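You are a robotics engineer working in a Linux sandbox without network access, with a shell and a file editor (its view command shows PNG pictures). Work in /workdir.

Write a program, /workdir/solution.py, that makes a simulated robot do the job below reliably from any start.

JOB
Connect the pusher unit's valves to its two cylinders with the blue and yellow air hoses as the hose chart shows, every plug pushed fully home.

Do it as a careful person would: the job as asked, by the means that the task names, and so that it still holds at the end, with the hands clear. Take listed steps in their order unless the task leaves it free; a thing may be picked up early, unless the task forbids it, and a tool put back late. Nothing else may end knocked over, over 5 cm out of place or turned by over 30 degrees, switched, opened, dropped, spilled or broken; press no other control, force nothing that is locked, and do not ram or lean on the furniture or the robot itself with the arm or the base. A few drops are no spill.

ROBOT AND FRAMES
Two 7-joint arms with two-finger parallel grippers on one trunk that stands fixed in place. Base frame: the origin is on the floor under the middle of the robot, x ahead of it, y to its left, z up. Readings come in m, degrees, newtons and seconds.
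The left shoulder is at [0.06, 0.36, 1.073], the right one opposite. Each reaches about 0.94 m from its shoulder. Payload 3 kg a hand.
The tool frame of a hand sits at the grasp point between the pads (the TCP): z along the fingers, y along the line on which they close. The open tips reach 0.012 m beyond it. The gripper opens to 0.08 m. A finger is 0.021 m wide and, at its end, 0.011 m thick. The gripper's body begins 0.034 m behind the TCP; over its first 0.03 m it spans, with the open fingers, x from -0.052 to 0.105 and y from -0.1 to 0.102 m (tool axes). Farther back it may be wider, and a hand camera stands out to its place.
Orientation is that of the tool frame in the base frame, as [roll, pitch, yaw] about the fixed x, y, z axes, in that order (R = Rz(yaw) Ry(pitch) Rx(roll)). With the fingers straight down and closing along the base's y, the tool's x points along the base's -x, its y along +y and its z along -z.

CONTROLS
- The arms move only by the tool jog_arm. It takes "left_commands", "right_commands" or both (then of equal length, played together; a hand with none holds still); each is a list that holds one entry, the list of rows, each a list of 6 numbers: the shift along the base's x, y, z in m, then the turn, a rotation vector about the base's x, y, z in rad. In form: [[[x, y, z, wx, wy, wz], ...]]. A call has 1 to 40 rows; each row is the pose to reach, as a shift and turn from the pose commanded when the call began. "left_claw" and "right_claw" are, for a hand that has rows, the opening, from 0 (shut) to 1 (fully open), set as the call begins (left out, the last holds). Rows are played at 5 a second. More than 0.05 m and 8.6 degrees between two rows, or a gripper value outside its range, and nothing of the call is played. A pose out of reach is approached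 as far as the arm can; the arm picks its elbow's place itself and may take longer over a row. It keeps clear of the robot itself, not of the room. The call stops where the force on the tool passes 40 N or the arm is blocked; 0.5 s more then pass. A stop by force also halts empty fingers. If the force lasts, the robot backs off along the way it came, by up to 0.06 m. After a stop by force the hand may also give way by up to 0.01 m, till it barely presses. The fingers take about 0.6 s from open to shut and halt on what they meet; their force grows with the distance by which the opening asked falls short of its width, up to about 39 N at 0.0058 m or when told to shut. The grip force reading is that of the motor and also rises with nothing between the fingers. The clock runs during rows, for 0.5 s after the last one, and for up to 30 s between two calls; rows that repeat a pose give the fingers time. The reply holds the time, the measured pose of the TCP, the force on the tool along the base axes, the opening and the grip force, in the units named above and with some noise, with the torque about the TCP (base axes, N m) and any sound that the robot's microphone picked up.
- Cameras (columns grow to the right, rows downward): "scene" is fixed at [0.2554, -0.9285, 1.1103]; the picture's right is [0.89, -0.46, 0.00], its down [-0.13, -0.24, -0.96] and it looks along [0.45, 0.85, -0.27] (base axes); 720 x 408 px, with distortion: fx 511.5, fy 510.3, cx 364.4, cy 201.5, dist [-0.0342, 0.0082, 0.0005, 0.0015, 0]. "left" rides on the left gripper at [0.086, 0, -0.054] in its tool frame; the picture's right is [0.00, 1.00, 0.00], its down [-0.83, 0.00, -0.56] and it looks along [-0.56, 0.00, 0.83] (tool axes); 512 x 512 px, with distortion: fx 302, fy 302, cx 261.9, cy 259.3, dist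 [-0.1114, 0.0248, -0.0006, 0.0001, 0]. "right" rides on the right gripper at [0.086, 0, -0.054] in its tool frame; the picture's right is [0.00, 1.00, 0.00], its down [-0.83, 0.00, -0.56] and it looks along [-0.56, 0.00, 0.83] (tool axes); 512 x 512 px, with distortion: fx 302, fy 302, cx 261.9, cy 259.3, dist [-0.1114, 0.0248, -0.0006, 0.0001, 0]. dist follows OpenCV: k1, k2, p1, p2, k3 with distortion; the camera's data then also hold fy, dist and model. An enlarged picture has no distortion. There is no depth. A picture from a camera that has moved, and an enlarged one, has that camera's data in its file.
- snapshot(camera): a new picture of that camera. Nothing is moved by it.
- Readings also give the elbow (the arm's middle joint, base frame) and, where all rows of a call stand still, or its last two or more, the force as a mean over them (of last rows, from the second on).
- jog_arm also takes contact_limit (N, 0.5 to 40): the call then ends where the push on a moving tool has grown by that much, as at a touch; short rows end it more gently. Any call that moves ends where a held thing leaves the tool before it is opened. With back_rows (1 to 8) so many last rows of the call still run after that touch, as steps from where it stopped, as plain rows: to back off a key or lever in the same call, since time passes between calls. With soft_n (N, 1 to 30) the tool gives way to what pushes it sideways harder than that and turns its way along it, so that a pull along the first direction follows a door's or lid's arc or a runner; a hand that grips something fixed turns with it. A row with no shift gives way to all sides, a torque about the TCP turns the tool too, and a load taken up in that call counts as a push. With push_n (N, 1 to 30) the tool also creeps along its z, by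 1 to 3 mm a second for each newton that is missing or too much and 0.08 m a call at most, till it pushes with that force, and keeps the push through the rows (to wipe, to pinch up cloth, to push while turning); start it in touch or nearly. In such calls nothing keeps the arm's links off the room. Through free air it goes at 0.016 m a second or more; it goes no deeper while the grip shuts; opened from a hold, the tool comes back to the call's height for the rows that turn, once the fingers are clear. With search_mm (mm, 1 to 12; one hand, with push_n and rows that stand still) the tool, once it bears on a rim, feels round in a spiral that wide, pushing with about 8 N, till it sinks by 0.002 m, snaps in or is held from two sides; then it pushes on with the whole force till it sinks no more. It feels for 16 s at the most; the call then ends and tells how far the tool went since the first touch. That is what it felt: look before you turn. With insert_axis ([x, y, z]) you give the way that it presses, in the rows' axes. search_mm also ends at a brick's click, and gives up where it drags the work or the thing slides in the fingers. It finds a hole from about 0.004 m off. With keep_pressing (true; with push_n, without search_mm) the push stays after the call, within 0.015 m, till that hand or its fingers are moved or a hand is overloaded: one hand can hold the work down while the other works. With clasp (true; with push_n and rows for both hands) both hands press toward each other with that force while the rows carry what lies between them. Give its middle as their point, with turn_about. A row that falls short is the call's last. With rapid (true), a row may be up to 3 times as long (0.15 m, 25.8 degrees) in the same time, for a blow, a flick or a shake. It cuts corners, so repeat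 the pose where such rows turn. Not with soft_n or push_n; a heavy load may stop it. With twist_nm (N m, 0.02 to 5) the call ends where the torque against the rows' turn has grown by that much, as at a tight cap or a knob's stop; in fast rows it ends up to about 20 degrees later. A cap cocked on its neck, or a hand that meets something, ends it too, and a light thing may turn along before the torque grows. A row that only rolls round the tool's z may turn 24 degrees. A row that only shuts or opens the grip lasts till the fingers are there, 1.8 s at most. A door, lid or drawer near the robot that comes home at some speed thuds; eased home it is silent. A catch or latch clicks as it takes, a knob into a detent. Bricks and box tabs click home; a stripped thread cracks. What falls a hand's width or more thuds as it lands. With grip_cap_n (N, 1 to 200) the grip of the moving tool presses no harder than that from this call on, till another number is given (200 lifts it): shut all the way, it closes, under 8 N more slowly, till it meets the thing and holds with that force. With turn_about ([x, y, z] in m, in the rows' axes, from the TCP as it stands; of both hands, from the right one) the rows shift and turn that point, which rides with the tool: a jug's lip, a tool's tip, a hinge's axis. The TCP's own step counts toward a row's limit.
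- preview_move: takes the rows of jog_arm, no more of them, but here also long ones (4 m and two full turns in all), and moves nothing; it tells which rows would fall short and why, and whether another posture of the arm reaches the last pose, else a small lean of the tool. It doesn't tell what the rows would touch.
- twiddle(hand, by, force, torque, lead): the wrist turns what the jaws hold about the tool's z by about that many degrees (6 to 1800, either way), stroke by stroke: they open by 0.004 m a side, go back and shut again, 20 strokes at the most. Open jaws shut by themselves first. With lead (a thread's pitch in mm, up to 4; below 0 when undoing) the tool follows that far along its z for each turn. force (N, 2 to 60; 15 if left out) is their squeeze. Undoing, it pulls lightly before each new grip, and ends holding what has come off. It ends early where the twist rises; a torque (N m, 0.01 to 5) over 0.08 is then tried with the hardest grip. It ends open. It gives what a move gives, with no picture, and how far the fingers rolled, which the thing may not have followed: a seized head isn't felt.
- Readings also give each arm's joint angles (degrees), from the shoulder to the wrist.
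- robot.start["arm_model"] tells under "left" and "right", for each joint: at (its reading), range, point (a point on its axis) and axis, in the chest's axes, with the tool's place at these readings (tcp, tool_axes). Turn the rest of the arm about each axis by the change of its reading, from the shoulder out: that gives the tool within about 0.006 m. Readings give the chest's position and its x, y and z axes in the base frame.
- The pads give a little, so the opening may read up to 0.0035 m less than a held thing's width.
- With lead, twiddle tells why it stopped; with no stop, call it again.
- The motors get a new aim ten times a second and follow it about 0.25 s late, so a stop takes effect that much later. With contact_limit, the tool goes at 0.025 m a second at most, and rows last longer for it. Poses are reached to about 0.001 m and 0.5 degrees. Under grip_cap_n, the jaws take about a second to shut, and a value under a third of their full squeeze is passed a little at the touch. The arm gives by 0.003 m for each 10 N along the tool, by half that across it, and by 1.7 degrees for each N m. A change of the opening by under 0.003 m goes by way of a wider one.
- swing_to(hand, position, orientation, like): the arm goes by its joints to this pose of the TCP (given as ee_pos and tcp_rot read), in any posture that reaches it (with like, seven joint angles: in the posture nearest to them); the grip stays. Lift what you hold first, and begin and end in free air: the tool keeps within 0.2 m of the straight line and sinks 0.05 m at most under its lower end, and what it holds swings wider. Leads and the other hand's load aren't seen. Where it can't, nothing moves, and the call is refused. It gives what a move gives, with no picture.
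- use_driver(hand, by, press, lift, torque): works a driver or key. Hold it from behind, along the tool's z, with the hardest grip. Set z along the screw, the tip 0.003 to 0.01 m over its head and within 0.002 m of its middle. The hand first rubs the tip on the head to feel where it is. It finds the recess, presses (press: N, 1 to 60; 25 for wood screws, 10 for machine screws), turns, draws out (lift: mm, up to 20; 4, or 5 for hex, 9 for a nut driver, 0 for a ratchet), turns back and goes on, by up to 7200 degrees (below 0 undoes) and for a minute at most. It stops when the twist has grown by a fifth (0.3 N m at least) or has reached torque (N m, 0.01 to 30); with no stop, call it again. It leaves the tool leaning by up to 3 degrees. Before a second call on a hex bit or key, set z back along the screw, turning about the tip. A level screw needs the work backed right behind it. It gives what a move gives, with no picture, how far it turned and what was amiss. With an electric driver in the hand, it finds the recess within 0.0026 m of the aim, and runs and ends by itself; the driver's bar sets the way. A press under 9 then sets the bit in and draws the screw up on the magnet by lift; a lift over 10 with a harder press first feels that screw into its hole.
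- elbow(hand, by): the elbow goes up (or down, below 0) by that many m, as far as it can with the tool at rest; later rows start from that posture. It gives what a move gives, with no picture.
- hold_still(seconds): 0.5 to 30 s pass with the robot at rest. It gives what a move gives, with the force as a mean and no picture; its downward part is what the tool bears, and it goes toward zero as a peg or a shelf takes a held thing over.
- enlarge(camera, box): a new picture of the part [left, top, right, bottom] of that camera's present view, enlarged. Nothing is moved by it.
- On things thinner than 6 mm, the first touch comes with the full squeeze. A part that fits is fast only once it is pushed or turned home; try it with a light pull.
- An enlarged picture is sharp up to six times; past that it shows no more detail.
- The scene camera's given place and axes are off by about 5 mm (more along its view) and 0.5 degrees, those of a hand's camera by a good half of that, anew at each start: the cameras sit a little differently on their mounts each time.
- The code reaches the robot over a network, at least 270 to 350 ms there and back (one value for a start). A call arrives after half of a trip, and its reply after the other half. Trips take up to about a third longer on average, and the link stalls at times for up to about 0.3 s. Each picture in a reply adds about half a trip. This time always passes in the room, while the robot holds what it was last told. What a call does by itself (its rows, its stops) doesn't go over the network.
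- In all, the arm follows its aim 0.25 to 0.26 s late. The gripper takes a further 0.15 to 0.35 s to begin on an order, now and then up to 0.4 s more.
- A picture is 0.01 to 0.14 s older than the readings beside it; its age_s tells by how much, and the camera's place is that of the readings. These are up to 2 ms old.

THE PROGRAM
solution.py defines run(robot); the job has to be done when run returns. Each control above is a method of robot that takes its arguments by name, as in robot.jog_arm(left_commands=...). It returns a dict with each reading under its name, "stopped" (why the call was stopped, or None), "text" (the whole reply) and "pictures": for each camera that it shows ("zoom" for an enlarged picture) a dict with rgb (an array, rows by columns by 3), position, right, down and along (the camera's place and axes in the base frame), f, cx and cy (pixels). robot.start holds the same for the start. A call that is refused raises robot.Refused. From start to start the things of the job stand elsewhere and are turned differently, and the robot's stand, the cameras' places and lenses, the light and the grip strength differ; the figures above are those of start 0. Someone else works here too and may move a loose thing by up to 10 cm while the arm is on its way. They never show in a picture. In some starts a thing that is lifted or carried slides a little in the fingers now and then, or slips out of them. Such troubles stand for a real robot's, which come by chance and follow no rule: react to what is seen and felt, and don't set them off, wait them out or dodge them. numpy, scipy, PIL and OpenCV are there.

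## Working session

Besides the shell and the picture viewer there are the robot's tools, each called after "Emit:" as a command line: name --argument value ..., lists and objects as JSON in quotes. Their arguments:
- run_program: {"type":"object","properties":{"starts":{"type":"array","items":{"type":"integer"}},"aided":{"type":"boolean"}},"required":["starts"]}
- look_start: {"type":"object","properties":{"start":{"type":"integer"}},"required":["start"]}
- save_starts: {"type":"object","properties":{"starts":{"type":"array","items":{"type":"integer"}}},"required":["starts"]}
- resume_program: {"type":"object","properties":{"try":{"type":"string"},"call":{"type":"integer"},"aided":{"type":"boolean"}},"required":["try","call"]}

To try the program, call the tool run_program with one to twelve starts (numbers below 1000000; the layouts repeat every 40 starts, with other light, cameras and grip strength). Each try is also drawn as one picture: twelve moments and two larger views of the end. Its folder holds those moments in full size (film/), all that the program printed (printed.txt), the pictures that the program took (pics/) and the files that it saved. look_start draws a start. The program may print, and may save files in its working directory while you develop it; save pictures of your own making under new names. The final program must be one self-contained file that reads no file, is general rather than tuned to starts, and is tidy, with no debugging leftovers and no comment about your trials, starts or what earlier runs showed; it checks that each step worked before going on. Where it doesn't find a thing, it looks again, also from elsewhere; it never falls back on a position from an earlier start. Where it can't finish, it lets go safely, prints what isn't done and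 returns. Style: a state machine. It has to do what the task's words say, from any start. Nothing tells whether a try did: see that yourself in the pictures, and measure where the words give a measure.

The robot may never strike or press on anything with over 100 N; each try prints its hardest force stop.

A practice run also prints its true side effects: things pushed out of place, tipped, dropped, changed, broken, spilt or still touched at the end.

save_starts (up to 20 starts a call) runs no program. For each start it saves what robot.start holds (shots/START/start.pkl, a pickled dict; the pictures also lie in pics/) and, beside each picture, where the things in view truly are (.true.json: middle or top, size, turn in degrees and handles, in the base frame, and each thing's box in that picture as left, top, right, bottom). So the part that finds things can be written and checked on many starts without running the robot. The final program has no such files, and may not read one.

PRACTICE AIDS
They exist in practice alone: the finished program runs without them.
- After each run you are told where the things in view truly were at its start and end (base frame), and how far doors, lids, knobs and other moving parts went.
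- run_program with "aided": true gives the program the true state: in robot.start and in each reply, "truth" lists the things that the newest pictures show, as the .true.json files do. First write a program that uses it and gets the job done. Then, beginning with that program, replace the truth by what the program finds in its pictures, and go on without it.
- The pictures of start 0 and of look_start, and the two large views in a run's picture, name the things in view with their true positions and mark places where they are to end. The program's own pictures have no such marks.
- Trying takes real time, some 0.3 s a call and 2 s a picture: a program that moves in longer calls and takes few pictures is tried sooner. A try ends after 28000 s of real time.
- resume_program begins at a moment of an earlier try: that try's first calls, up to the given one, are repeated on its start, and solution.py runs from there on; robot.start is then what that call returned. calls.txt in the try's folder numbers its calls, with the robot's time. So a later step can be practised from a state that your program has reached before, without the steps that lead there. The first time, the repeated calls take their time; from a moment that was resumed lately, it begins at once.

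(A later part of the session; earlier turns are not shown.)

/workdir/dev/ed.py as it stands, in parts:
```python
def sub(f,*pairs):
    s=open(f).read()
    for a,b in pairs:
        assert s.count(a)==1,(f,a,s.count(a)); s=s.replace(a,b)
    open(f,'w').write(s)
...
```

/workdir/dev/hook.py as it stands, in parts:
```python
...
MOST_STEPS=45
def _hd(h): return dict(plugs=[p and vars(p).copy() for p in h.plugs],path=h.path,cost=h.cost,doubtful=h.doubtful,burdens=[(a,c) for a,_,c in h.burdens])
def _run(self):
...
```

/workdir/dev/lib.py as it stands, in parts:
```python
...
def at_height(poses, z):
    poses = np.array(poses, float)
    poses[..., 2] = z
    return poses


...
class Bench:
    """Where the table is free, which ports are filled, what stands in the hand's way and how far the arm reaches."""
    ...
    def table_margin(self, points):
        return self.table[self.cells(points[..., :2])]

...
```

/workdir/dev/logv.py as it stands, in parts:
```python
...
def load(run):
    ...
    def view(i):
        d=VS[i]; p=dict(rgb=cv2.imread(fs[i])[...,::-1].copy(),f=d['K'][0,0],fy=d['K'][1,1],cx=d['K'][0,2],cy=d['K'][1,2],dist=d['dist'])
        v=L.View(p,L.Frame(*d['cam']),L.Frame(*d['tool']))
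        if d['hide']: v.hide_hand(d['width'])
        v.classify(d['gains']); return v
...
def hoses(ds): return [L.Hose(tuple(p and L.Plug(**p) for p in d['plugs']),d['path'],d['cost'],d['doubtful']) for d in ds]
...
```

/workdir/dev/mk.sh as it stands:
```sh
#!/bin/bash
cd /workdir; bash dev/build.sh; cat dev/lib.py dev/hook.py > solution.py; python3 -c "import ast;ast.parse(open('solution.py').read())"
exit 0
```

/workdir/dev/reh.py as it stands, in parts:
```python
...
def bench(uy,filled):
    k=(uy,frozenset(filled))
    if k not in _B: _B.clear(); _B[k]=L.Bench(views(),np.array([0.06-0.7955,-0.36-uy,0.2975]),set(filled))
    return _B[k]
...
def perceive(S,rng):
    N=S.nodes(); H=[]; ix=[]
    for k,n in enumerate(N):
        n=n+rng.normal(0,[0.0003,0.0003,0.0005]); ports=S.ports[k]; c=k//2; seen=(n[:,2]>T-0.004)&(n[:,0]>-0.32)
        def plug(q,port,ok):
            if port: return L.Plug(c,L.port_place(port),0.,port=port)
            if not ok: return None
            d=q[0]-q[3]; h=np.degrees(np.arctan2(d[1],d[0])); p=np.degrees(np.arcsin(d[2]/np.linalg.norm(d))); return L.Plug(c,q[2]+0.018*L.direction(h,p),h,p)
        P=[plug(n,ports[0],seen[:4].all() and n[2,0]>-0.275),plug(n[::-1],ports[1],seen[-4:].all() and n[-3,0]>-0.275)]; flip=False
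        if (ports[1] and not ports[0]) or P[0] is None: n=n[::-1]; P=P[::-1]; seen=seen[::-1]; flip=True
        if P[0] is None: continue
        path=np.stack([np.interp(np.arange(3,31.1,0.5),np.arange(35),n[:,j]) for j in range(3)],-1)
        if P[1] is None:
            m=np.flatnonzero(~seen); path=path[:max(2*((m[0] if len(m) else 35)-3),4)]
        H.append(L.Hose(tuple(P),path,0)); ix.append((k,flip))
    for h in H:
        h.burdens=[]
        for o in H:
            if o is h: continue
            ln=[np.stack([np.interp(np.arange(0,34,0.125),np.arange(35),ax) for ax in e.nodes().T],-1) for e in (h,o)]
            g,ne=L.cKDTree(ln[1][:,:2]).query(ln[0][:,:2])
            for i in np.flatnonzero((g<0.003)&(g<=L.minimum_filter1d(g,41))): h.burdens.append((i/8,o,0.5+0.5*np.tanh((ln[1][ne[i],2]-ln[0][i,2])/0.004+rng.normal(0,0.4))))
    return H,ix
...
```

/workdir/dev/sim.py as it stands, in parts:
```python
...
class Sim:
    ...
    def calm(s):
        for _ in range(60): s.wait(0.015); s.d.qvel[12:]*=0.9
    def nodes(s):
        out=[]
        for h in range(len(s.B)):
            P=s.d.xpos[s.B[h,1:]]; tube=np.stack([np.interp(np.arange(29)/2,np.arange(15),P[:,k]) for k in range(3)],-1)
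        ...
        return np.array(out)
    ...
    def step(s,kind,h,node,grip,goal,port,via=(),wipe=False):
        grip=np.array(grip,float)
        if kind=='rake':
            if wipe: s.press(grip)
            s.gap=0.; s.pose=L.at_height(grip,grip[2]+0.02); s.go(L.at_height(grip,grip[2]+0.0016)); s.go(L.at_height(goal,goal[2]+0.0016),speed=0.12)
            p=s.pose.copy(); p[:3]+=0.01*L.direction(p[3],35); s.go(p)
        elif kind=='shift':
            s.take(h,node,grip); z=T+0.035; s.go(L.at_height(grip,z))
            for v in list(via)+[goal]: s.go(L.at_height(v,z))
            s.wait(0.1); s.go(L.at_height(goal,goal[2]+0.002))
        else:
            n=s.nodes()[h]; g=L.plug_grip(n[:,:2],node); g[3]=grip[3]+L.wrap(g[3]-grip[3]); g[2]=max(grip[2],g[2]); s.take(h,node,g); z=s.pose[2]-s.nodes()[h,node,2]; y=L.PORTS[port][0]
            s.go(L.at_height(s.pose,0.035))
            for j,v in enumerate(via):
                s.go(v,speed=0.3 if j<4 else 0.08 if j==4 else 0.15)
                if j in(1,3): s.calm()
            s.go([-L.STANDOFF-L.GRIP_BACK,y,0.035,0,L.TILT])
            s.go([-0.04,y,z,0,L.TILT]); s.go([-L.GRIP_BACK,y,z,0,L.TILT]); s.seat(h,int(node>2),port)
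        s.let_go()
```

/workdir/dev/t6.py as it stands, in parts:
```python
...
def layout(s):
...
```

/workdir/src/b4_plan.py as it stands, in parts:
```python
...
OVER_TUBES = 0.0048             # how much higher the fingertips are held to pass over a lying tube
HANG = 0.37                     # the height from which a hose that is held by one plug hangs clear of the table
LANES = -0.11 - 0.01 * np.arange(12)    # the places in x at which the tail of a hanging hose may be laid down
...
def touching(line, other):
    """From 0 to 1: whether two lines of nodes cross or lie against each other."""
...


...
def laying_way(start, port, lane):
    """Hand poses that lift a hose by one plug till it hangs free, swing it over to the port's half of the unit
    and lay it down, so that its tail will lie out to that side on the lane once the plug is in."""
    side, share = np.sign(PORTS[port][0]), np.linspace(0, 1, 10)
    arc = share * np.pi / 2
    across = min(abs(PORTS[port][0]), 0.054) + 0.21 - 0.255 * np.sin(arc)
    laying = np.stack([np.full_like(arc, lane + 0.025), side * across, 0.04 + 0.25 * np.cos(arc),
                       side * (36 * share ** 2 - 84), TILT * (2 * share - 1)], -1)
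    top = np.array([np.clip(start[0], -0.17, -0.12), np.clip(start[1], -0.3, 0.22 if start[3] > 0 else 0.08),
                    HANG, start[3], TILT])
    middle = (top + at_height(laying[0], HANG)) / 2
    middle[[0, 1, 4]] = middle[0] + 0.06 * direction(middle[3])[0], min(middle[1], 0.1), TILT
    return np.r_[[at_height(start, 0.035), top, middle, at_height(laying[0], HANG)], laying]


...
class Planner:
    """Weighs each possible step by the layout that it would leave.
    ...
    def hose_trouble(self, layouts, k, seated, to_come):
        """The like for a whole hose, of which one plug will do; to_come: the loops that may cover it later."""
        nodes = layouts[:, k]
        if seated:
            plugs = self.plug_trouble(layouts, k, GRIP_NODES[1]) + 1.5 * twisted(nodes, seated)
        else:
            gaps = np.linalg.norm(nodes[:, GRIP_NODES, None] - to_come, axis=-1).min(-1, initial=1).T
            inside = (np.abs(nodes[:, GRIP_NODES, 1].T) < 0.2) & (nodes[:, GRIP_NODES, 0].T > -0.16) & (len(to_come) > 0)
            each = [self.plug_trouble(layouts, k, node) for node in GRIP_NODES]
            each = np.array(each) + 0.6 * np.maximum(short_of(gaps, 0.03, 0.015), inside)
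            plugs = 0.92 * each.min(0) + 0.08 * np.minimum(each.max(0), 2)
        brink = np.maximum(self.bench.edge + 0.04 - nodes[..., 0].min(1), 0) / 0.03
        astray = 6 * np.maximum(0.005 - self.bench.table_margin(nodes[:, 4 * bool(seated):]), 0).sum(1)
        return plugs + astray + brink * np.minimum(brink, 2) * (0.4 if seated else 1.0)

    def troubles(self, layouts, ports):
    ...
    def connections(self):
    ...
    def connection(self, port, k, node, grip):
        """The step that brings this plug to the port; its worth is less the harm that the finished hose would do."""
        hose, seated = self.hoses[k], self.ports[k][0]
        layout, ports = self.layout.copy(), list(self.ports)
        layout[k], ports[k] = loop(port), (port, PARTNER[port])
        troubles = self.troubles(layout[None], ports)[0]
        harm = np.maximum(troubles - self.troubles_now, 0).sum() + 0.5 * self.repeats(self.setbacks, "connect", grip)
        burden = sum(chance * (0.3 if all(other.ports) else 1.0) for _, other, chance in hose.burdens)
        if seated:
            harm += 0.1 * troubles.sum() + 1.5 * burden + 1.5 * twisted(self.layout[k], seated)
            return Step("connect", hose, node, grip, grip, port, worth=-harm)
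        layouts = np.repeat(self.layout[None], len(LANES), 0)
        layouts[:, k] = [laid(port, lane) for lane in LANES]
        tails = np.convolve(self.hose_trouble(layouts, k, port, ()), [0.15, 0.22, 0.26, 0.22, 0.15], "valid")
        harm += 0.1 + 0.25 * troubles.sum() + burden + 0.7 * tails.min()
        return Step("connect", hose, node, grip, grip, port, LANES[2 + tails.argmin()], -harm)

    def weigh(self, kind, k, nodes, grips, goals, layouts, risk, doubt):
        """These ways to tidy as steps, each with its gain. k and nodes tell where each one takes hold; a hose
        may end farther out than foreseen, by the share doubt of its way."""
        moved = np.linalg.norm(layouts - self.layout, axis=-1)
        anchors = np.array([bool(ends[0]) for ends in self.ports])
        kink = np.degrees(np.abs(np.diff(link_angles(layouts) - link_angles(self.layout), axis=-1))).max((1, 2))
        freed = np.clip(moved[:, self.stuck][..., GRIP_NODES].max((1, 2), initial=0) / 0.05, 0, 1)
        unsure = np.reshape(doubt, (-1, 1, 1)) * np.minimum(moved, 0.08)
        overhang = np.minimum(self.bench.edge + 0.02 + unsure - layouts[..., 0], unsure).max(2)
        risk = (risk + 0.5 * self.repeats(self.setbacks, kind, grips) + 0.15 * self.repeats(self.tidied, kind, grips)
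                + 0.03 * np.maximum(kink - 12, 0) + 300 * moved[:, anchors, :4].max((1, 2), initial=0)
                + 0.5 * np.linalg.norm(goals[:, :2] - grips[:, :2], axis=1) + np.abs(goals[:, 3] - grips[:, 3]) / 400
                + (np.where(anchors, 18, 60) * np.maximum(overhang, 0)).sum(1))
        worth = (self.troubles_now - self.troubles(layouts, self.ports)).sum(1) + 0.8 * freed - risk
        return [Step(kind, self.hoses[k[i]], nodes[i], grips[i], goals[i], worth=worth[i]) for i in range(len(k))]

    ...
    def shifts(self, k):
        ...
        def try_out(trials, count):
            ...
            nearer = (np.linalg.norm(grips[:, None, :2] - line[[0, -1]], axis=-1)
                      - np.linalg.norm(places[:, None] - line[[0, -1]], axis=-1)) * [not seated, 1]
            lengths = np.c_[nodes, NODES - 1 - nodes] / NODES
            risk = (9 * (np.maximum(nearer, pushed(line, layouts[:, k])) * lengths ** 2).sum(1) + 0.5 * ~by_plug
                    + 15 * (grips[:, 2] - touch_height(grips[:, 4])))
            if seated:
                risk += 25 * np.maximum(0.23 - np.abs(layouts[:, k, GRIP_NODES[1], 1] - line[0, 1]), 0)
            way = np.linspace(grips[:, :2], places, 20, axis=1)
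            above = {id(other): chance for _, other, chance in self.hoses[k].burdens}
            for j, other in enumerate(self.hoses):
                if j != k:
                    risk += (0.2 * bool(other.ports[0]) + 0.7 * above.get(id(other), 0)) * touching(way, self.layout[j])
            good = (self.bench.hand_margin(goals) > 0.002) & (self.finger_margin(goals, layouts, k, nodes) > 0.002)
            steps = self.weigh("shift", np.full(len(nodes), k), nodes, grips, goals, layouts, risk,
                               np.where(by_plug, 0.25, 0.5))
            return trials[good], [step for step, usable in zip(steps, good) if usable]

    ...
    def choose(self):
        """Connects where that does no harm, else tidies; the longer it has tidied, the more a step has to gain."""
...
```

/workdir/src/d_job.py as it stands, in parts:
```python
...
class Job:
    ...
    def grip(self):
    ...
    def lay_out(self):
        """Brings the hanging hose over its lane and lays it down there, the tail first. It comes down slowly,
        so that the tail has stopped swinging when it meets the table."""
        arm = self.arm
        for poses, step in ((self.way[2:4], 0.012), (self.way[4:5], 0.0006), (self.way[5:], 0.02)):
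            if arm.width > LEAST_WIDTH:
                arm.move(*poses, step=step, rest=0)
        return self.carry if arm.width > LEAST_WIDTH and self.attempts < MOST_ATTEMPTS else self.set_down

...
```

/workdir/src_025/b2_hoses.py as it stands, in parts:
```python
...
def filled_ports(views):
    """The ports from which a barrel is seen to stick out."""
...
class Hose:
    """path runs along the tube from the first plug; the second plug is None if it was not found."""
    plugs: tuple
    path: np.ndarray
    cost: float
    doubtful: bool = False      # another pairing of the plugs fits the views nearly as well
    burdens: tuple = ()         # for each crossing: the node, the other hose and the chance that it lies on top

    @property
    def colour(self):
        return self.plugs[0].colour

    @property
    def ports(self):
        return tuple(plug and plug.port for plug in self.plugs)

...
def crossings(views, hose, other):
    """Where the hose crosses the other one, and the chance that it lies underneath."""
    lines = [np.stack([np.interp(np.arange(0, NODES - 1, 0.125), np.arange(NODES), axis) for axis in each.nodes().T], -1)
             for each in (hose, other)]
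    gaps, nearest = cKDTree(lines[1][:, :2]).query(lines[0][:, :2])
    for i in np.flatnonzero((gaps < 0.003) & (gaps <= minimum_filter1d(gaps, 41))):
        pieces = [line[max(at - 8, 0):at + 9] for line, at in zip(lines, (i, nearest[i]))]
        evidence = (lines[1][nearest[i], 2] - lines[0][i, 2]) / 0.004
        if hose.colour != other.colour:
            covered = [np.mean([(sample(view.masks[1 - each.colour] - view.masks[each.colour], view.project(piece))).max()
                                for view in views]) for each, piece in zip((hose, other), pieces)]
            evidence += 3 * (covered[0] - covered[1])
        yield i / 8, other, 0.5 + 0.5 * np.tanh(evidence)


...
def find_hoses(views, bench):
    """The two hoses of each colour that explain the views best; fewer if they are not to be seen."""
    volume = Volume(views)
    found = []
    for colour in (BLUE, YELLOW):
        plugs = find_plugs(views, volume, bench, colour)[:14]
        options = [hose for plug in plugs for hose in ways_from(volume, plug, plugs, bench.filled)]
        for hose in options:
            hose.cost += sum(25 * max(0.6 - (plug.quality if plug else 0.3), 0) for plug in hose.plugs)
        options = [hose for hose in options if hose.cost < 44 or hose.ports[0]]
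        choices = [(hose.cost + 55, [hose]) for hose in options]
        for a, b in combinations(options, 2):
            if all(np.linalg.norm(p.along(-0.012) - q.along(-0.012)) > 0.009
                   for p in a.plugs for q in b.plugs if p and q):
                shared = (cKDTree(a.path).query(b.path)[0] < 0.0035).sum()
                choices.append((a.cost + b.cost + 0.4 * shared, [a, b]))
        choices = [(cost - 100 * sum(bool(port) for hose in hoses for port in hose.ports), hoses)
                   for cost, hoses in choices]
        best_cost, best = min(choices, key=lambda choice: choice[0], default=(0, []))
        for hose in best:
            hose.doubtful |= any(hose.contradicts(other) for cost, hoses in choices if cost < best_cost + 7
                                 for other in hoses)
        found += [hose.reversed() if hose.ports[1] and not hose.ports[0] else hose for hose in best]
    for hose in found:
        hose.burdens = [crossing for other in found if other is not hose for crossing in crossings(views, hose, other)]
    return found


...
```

Emit:
run_program --starts '[28]' --aided true

```text
start 28: the program ran to its end; ended at 505 s after 292 calls; force stops 0; side effects: none; picture: runs/031_start28/film.png
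truly, at the start (base frame, m): blue air hose middle [0.587, -0.222, 0.743]; blue hose plug middle [0.597, -0.03, 0.747], turned 177.0 degrees; blue hose plug middle [0.58, -0.414, 0.747], turned -3.0 degrees; yellow air hose middle [0.727, -0.02, 0.745]; yellow hose plug middle [0.772, 0.166, 0.747], turned -12.0 degrees; yellow hose plug middle [0.662, -0.2, 0.747], turned 161.0 degrees; blue air hose middle [0.706, -0.035, 0.743]; blue hose plug middle [0.655, 0.15, 0.747], turned -168.0 degrees; blue hose plug middle [0.786, -0.208, 0.747], turned 29.0 degrees; yellow air hose middle [0.658, -0.08, 0.743]; yellow hose plug middle [0.613, 0.105, 0.747], turned -174.0 degrees; yellow hose plug middle [0.75, -0.245, 0.747], turned 39.0 degrees; guide pillar middle [0.7, 0.275, 0.784], turned 0.0 degrees; guide pillar middle [0.75, 0.275, 0.784], turned 0.0 degrees; guide pillar middle [0.8, 0.275, 0.784], turned 0.0 degrees; thick guide pillar middle [0.85, 0.275, 0.784], turned 0.0 degrees
truly, at the end (base frame, m): blue air hose middle [0.622, -0.267, 0.745]; blue hose plug middle [0.667, -0.089, 0.748], turned -56.0 degrees; blue hose plug middle [0.642, -0.455, 0.747], turned -163.0 degrees; yellow air hose middle [0.729, -0.021, 0.745]; yellow hose plug middle [0.784, 0.163, 0.747], turned 165.0 degrees; yellow hose plug middle [0.674, -0.205, 0.747], turned -22.0 degrees; blue air hose middle [0.706, -0.035, 0.743]; blue hose plug middle [0.655, 0.15, 0.747], turned -168.0 degrees; blue hose plug middle [0.786, -0.208, 0.747], turned 29.0 degrees; yellow air hose middle [0.665, -0.104, 0.743]; yellow hose plug middle [0.606, 0.076, 0.747], turned 9.0 degrees; yellow hose plug middle [0.758, -0.272, 0.747], turned -147.0 degrees; bronze filter middle [0.705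, -0.57, 0.757], turned 0.0 degrees; bronze filter middle [0.755, -0.57, 0.757], turned 0.0 degrees; bronze filter middle [0.805, -0.57, 0.757], turned 0.0 degrees; pick head body middle [0.625, -0.73, 0.769], turned -84.0 degrees
0 371: [-13, -110, 97] ±[2, 6, 1] | 350: [-11, -103, 73] ±[0, 1, 0] | 332: [-12, -101, 53] ±[0, 0, 0] | 310: [-11, -102, 33] ±[0, 0, 0] | 301: [-9, -106, 24] ±[12, 29, 4] | 290: [-6, -95, 22] ±[0, 0, 0] | 281: [-6, -98, 21] ±[0, 0, 0]
1 371: [-11, -100, 91] ±[2, 8, 1] | 349: [-11, -99, 69] ±[0, 0, 0] | 331: [-11, -100, 51] ±[0, 0, 0] | 310: [-12, -98, 30] ±[0, 0, 0] | 301: [-11, -101, 22] ±[0, 0, 0] | 289: [-10, -104, 22] ±[0, 0, 0] | 281: [-11, -106, 22] ±[0, 0, 0]
2 370: [-11, -97, 83] ±[3, 2, 0] | 349: [-11, -97, 63] ±[0, 0, 0] | 330: [-11, -97, 43] ±[0, 0, 0] | 311: [-12, -98, 27] ±[0, 0, 0] | 300: [-13, -101, 22] ±[0, 0, 0] | 289: [-11, -104, 22] ±[0, 0, 0] | 280: [-13, -107, 21] ±[0, 0, 0]
3 370: [-11, -96, 83] ±[5, 7, 1] | 350: [-11, -97, 64] ±[1, 1, 0] | 330: [-11, -96, 43] ±[0, 1, 0] | 310: [-11, -98, 24] ±[0, 0, 0] | 300: [-11, -99, 22] ±[0, 0, 0] | 291: [-11, -102, 22] ±[0, 0, 0] | 280: [-12, -106, 21] ±[0, 0, 0]
Not done: the hose from 1A to pusher 1 OUT.
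Not done: the hose from 1B to pusher 1 BACK.
Not done: the hose from 2A to pusher 2 OUT.
Not done: the hose from 2B to pusher 2 BACK.
 2A | real 1011
```

```bash
cd /workdir && python3 - <<'E'
import sys; sys.path.insert(0,'dev')
from ed import *
sub('src/b4_plan.py',
("HANG = 0.37  ","HANG = 0.36  "),
("0.04 + 0.25 * np.cos(arc)","0.04 + 0.235 * np.cos(arc)"),
("    return np.r_[[at_height(start, 0.035), top, middle, at_height(laying[0], HANG)], laying]",
 "    over_lane = [at_height(laying[0], HANG), at_height(laying[0], 0.32)]\n    return np.r_[[at_height(start, 0.035), top, middle], over_lane, laying]"),
("""        brink = np.maximum(self.bench.edge + 0.04 - nodes[..., 0].min(1), 0) / 0.03
        astray = 6 * np.maximum(0.005 - self.bench.table_margin(nodes[:, 4 * bool(seated):]), 0).sum(1)
        return plugs + astray + brink * np.minimum(brink, 2) * (0.4 if seated else 1.0)
""",'''        return plugs + self.danger(nodes, seated)

    def danger(self, nodes, seated):
        """The trouble of lying near the table's edge, over it or on other things."""
        brink = np.maximum(self.bench.edge + 0.04 - nodes[..., 0].min(-1), 0) / 0.03
        astray = 6 * np.maximum(0.005 - self.bench.table_margin(nodes[..., 4 * bool(seated):, :]), 0).sum(-1)
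        return astray + brink * np.minimum(brink, 2) * (0.4 if seated else 1.0)

    def carried_along(self, moves):
        """The risk in these moves of the nodes that a hose takes along another one which crosses it."""
        risk = np.zeros(len(moves))
        for k, hose in enumerate(self.hoses):
            for node, j, above in hose.burdens:
                if not all(self.ports[j]):
                    nearest = np.linalg.norm(self.layout[j] - self.layout[k, node], axis=1).argmin()
                    slip = np.where(np.linalg.norm(moves[:, k, node] , axis=1, keepdims=True)
                                    > np.linalg.norm(moves[:, j, nearest], axis=1, keepdims=True),
                                    moves[:, k, node] - moves[:, j, nearest], 0)
                    way = np.minimum(np.linalg.norm(slip, axis=1), 0.1)
                    outmost = (self.layout[j] + moves[:, j])[..., 0].min(1) + np.clip(slip[:, 0], -0.1, 0) - 0.3 * way
                    overhang = np.clip(self.bench.edge + 0.02 - outmost, 0, way)
                    if self.ports[j][0]:
                        risk += above * (np.minimum(12 * way, 0.6) + 12 * overhang)
                    else:
                        risk += (0.15 + 0.85 * above) * (2 * way + 60 * overhang)
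        return risk
'''),
("""        burden = sum(chance * (0.3 if all(other.ports) else 1.0) for _, other, chance in hose.burdens)
""","""        at_brink = np.clip((self.bench.edge + 0.09 - self.layout[..., 0].min(1)) / 0.06, 0, 1)
        burden = sum(above * (0.3 if all(self.ports[j]) else 1.0 if self.ports[j][0] else 1.0 + 3 * at_brink[j])
                     for _, j, above in hose.burdens)
"""),
("""        harm += 0.1 + 0.25 * troubles.sum() + burden + 0.7 * tails.min()
""","""        harm += 0.1 + 0.25 * troubles.sum() + burden + 0.7 * tails.min() - self.danger(self.layout[k], seated)
"""),
("""                + (np.where(anchors, 18, 60) * np.maximum(overhang, 0)).sum(1))""",
"""                + (np.where(anchors, 18, 60) * np.maximum(overhang, 0)).sum(1)
                + self.carried_along(layouts - self.layout))"""),
("""            above = {id(other): chance for _, other, chance in self.hoses[k].burdens}
            for j, other in enumerate(self.hoses):
                if j != k:
                    risk += (0.2 * bool(other.ports[0]) + 0.7 * above.get(id(other), 0)) * touching(way, self.layout[j])
""","""            for j, ends in enumerate(self.ports):
                if j != k and ends[0]:
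                    risk += 0.2 * touching(way, self.layout[j])
"""))
sub('src/b4_plan.py',("""                    slip = np.where(np.linalg.norm(moves[:, k, node] , axis=1, keepdims=True)
                                    > np.linalg.norm(moves[:, j, nearest], axis=1, keepdims=True),
                                    moves[:, k, node] - moves[:, j, nearest], 0)
""","""                    own, other = moves[:, k, node], moves[:, j, nearest]
                    slip = (own - other) * ((own ** 2 - other ** 2).sum(1, keepdims=True) > 0)
"""))
sub('src/b2_hoses.py',
("# for each crossing: the node, the other hose and the chance that it lies on top","# for each crossing: the node, the other hose's index, the chance that it is on top"),
("        yield i / 8, other, 0.5 + 0.5 * np.tanh(evidence)","        yield round(i / 8), 0.5 + 0.5 * np.tanh(evidence)"),
("    \"\"\"Where the hose crosses the other one, and the chance that it lies underneath.\"\"\"","    \"\"\"The nodes at which the hose crosses the other one, and the chance that it lies underneath.\"\"\""),
("""        hose.burdens = [crossing for other in found if other is not hose for crossing in crossings(views, hose, other)]""",
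"""        hose.burdens = [(node, j, above) for j, other in enumerate(found) if other is not hose
                        for node, above in crossings(views, hose, other)]"""),
("a.cost + b.cost + 0.4 * shared","a.cost + b.cost + 0.7 * shared"))
sub('src/d_job.py',
("((self.way[2:4], 0.012), (self.way[4:5], 0.0006), (self.way[5:], 0.02))","((self.way[2:5], 0.012), (self.way[5:6], 0.0006), (self.way[6:], 0.014))"),
("""the tail first. It comes down slowly,
        so that the tail has stopped swinging when it meets the table.""","""the tail first. The tail may bounce
        as it meets the table, so it is lowered slowly till it stands."""))
sub('dev/sim.py',("speed=0.3 if j<4 else 0.08 if j==4 else 0.15)","speed=0.3 if j<5 else 0.06 if j==5 else 0.15)"),("if j in(1,3): s.calm()","if j in(1,4): s.calm()"))
sub('dev/reh.py',("        for o in H:\n","        for jj,o in enumerate(H):\n"),("h.burdens.append((i/8,o,","h.burdens.append((round(i/8),jj,"))
sub('dev/hook.py',("burdens=[(a,c) for a,_,c in h.burdens]","burdens=list(h.burdens)"))
E
bash dev/mk.sh; cat > dev/t19.py <<'E'
# usage: t19.py RUN:STEP ... : what the planner does now at that step of a run
import os; os.environ['OMP_NUM_THREADS']='1'
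import sys; sys.path.insert(0,'/workdir/dev')
from logv import *
for spec in sys.argv[1:]:
    run,n=spec.split(':'); LOG,view,fs=load('runs/'+run); k=0
    for e in LOG:
        if e[0]=='survey': last=e
        if e[0]=='step':
            if k==int(n): break
            k+=1
    V=[view(i) for i in range(last[1]-4,last[1])]; H=hoses(last[2])
    for h in H: h.burdens=[(a,j,c) for j,o in enumerate(H) if o is not h for a,c in L.crossings(V,h,o)]
    uy=float(open('runs/'+run+'/log.txt').read().split('unit [')[1].split(',')[1])
    B=L.Bench(V,np.array([0.06-0.7955,-0.36-uy,0.2975]),L.filled_ports(V)); P=L.Planner(B,H,[],[],np.random.default_rng(0)); s=P.choose()
    print(spec,'was',e[1],e[2],np.round(e[4][:2],2),'now',s.kind,[i for i,h in enumerate(H) if h is s.hose],s.port,s.grip[:2].round(2),s.goal[:2].round(2),'%.2f'%s.worth)
    print('   burdens',[[(a,j,round(float(c),2)) for a,j,c in h.burdens] for h in H]); print('   conn',[([i for i,h in enumerate(H) if h is c.hose][0],c.node,c.port,round(float(c.worth),2)) for c in P.connections()])
E
python3 dev/t19.py 030_start45:0 030_start42:2 030_start42:3
```

```text
030_start45:0 was shift 1 [-0.13  0.09] now shift [3] None [-0.23 -0.18] [-0.21 -0.2 ] 0.76
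   burdens [[(21, 1, 0.5), (26, 2, 1.0)], [(15, 0, 0.5), (6, 3, 1.0)], [(25, 0, 0.0), (18, 3, 0.5)], [(12, 1, 0.0), (9, 2, 0.5)]]
   conn [(0, 2, '1A', -2.96), (0, 2, '2A', -2.96), (2, 2, '1B', -2.69), (2, 2, '2B', -2.73), (3, 32, '1B', -0.7), (3, 32, '2B', -0.71)]
030_start42:2 was shift 2 [-0.16  0.17] now shift [2] None [-0.16  0.17] [-0.21  0.17] 0.46
   burdens [[(11, 1, 0.43), (21, 2, 0.0), (4, 3, 0.0)], [(13, 0, 0.57)], [(5, 0, 1.0)], [(25, 0, 1.0)]]
   conn [(0, 32, 'pusher 2 OUT', -0.82), (1, 32, '1A', -1.17), (2, 32, '1B', -1.48), (2, 32, '2B', -1.92)]
030_start42:3 was rake 1 [-0.12 -0.23] now rake [1] None [-0.12 -0.26] [-0.16 -0.26] 1.60
   burdens [[(10, 1, 0.0), (14, 1, 0.33), (21, 1, 0.5), (24, 1, 0.5), (4, 2, 0.0)], [(11, 0, 1.0), (16, 0, 0.67), (22, 0, 0.5), (26, 0, 0.5)], [(9, 0, 1.0)], []]
   conn [(3, 2, '1B', -1.05), (3, 2, '2B', -1.05), (3, 32, '1B', -1.05), (3, 32, '2B', -1.05)]
```

```bash
cd /workdir; ls; wc -l src/*.py solution.py; cat dev/hook.py; cat dev/mk.sh dev/build.sh; ps aux | grep reh | head
```

```text
dev
pics
runs
shots
solution.py
src
src_016
src_021
src_025
start0
    96 src/a_head.py
   355 src/b2_hoses.py
    86 src/b3_bench.py
   445 src/b4_plan.py
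   168 src/b_view.py
   111 src/c_arm.py
   365 src/d_job.py
  1692 solution.py
  3318 total


import pickle as _pk, time as _tm
_np=lambda a,d=4: np.round(np.asarray(a,float),d).tolist()
_LOG=[]; _SHORT=[]; _N=[0]
def _say(*a):
    with open('log.txt','a') as f: print(*a,file=f)
_play=Arm.play
def _play2(self,rows,**o):
    r=_play(self,rows,**o); rp=self.reply; _N[0]+=1
    _say('   play',_N[0],len(rows),'->',_np(rows[-1][:3]),_np(rows[-1][3:],1),'at',_np(self.pose[:3]),_np(self.pose[3:],1),'w',self.width,'F',rp[self.side+'_wrist_force'],o,'t',rp['clock'],(rp['stopped'] or '')[:100],rp.get('heard',''))
    return r
Arm.play=_play2
_view=Arm.view; _VIEWS=[]
def _view2(self,picture,hide_hand=True):
    v=_view(self,picture,hide_hand); _N[0]+=1; _VIEWS.append(dict(K=v.K,dist=v.dist,cam=(v.camera.p,v.camera.R),tool=(v.tool.p,v.tool.R),width=self.width,hide=hide_hand,gains=self.gains)); _say('   view',len(_VIEWS)-1,'call',_N[0]); return v
Arm.view=_view2
_fit=fit_plug
def fit_plug(views,plug,*a,**k):
    r=_fit(views,plug,*a,**k)
    if len(views)==1:
        _say('   fit: d',_np(1000*plug.frame.inner(r.front),1),'tip',_np(1000*(plug.frame.inner(r.along(STEM))-[STEM,0,0]),1),'dh %.1f dp %.1f q %.2f'%(wrap(r.heading-plug.heading),r.pitch-plug.pitch,r.quality))
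        _LOG.append(('fit',len(_VIEWS)-1,vars(plug).copy(),vars(r).copy()))
    return r
_fith=fit_held_plug
def fit_held_plug(view,plug):
    r=_fith(view,plug)
    _say('   held: d',_np(1000*plug.frame.inner(r.front),1),'tip',_np(1000*(plug.frame.inner(r.along(STEM))-[STEM,0,0]),1),'dp %.1f q %.2f'%(r.pitch-plug.pitch,r.quality))
    _LOG.append(('fit',len(_VIEWS)-1,vars(plug).copy(),vars(r).copy()))
    return r
MOST_STEPS=45
def _hd(h): return dict(plugs=[p and vars(p).copy() for p in h.plugs],path=h.path,cost=h.cost,doubtful=h.doubtful,burdens=list(h.burdens))
def _run(self):
    state=self.prepare; t0=_tm.time()
    try:
        while state:
            name=state.__name__; _say(name,'(call %d)'%_N[0]); c=_tm.process_time(); nxt=state()
            if name=='calibrate': _say('   unit',_np(self.arm.work.p),_np(self.arm.camera_error.p))
            if name=='survey':
                _say('   hoses',[(h.colour,h.ports,int(h.cost),h.doubtful,all(h.plugs)) for h in self.hoses],'cpu %.1f'%(_tm.process_time()-c))
                _LOG.append(('survey',len(_VIEWS),[_hd(h) for h in self.hoses],set(self.latched)))
                if nxt==self.survey: _SHORT.append('?')
            if name=='plan' and nxt==self.approach:
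                s=self.step; _say('   step',s.kind,s.hose.colour,s.hose.ports,s.node,_np(s.grip,3),s.goal is not None and _np(s.goal,3),s.port,'%.2f'%s.worth,'cpu %.1f'%(_tm.process_time()-c))
                _LOG.append(('step',s.kind+'L'*(s.kind=='connect' and self.hose_is_loose()),[i for i,h in enumerate(self.hoses) if h is s.hose][0],s.node,s.grip.copy(),None if s.port else s.goal,s.port,s.worth))
                _SHORT.append(' '+('tpTP'[(s.node in (2,32))+2*bool(s.hose.ports[0])] if s.kind=='shift' else 'wipe' if s.wipe else s.kind if s.kind!='connect' else s.port.replace('pusher ','').replace(' ','')))
            if nxt and nxt.__name__ in('set_back','take_back','withdraw','regrip') : _SHORT.append('[%s>%s]'%(name,nxt.__name__[:4]))
            state=nxt
    finally:
        _pk.dump((_LOG,_VIEWS),open('log.pkl','wb'))
        print(''.join(_SHORT),'| real %.0f'%(_tm.time()-t0))
Job.run=_run

INJECT=False
if INJECT:
    _insp=Job.inspect; _K=[0]
    def _inspect(self):
        nxt=_insp(self)
        if nxt==self.line_up and self.attempts==0:
            k=_K[0]; _K[0]+=1
            dy,dz,dp=[(3,0,0),(0,0,0),(-1.7,0,0),(0,2.8,0),(0,0,6),(0,-1.7,0),(0,0,-6),(-2.5,-2.5,0)][k%8]
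            self.held=Plug(self.held.colour,self.held.front,self.held.heading,self.held.pitch).moved(self.arm.frame)
            p=self.held; tip=p.along(STEM)+[0,dy/1000,dz/1000]; p.pitch+=dp; p.front=tip-STEM*direction(p.heading,p.pitch)
            self.held=p.moved(self.arm.frame.inverse()); _say('   inject',dy,dz,dp)
        return nxt
    _inspect.__name__='inspect'; Job.inspect=_inspect
#!/bin/bash
cd /workdir; bash dev/build.sh; cat dev/lib.py dev/hook.py > solution.py; python3 -c "import ast;ast.parse(open('solution.py').read())"
exit 0
#!/bin/bash
cd /workdir; cat src/a_head.py src/b_view.py src/b[2-9]*.py src/c_arm.py $(ls src/d*.py 2>/dev/null) > dev/lib.py
agent     4066  0.0  0.0   4320  2628 ?        S    21:57   0:00 grep reh
```

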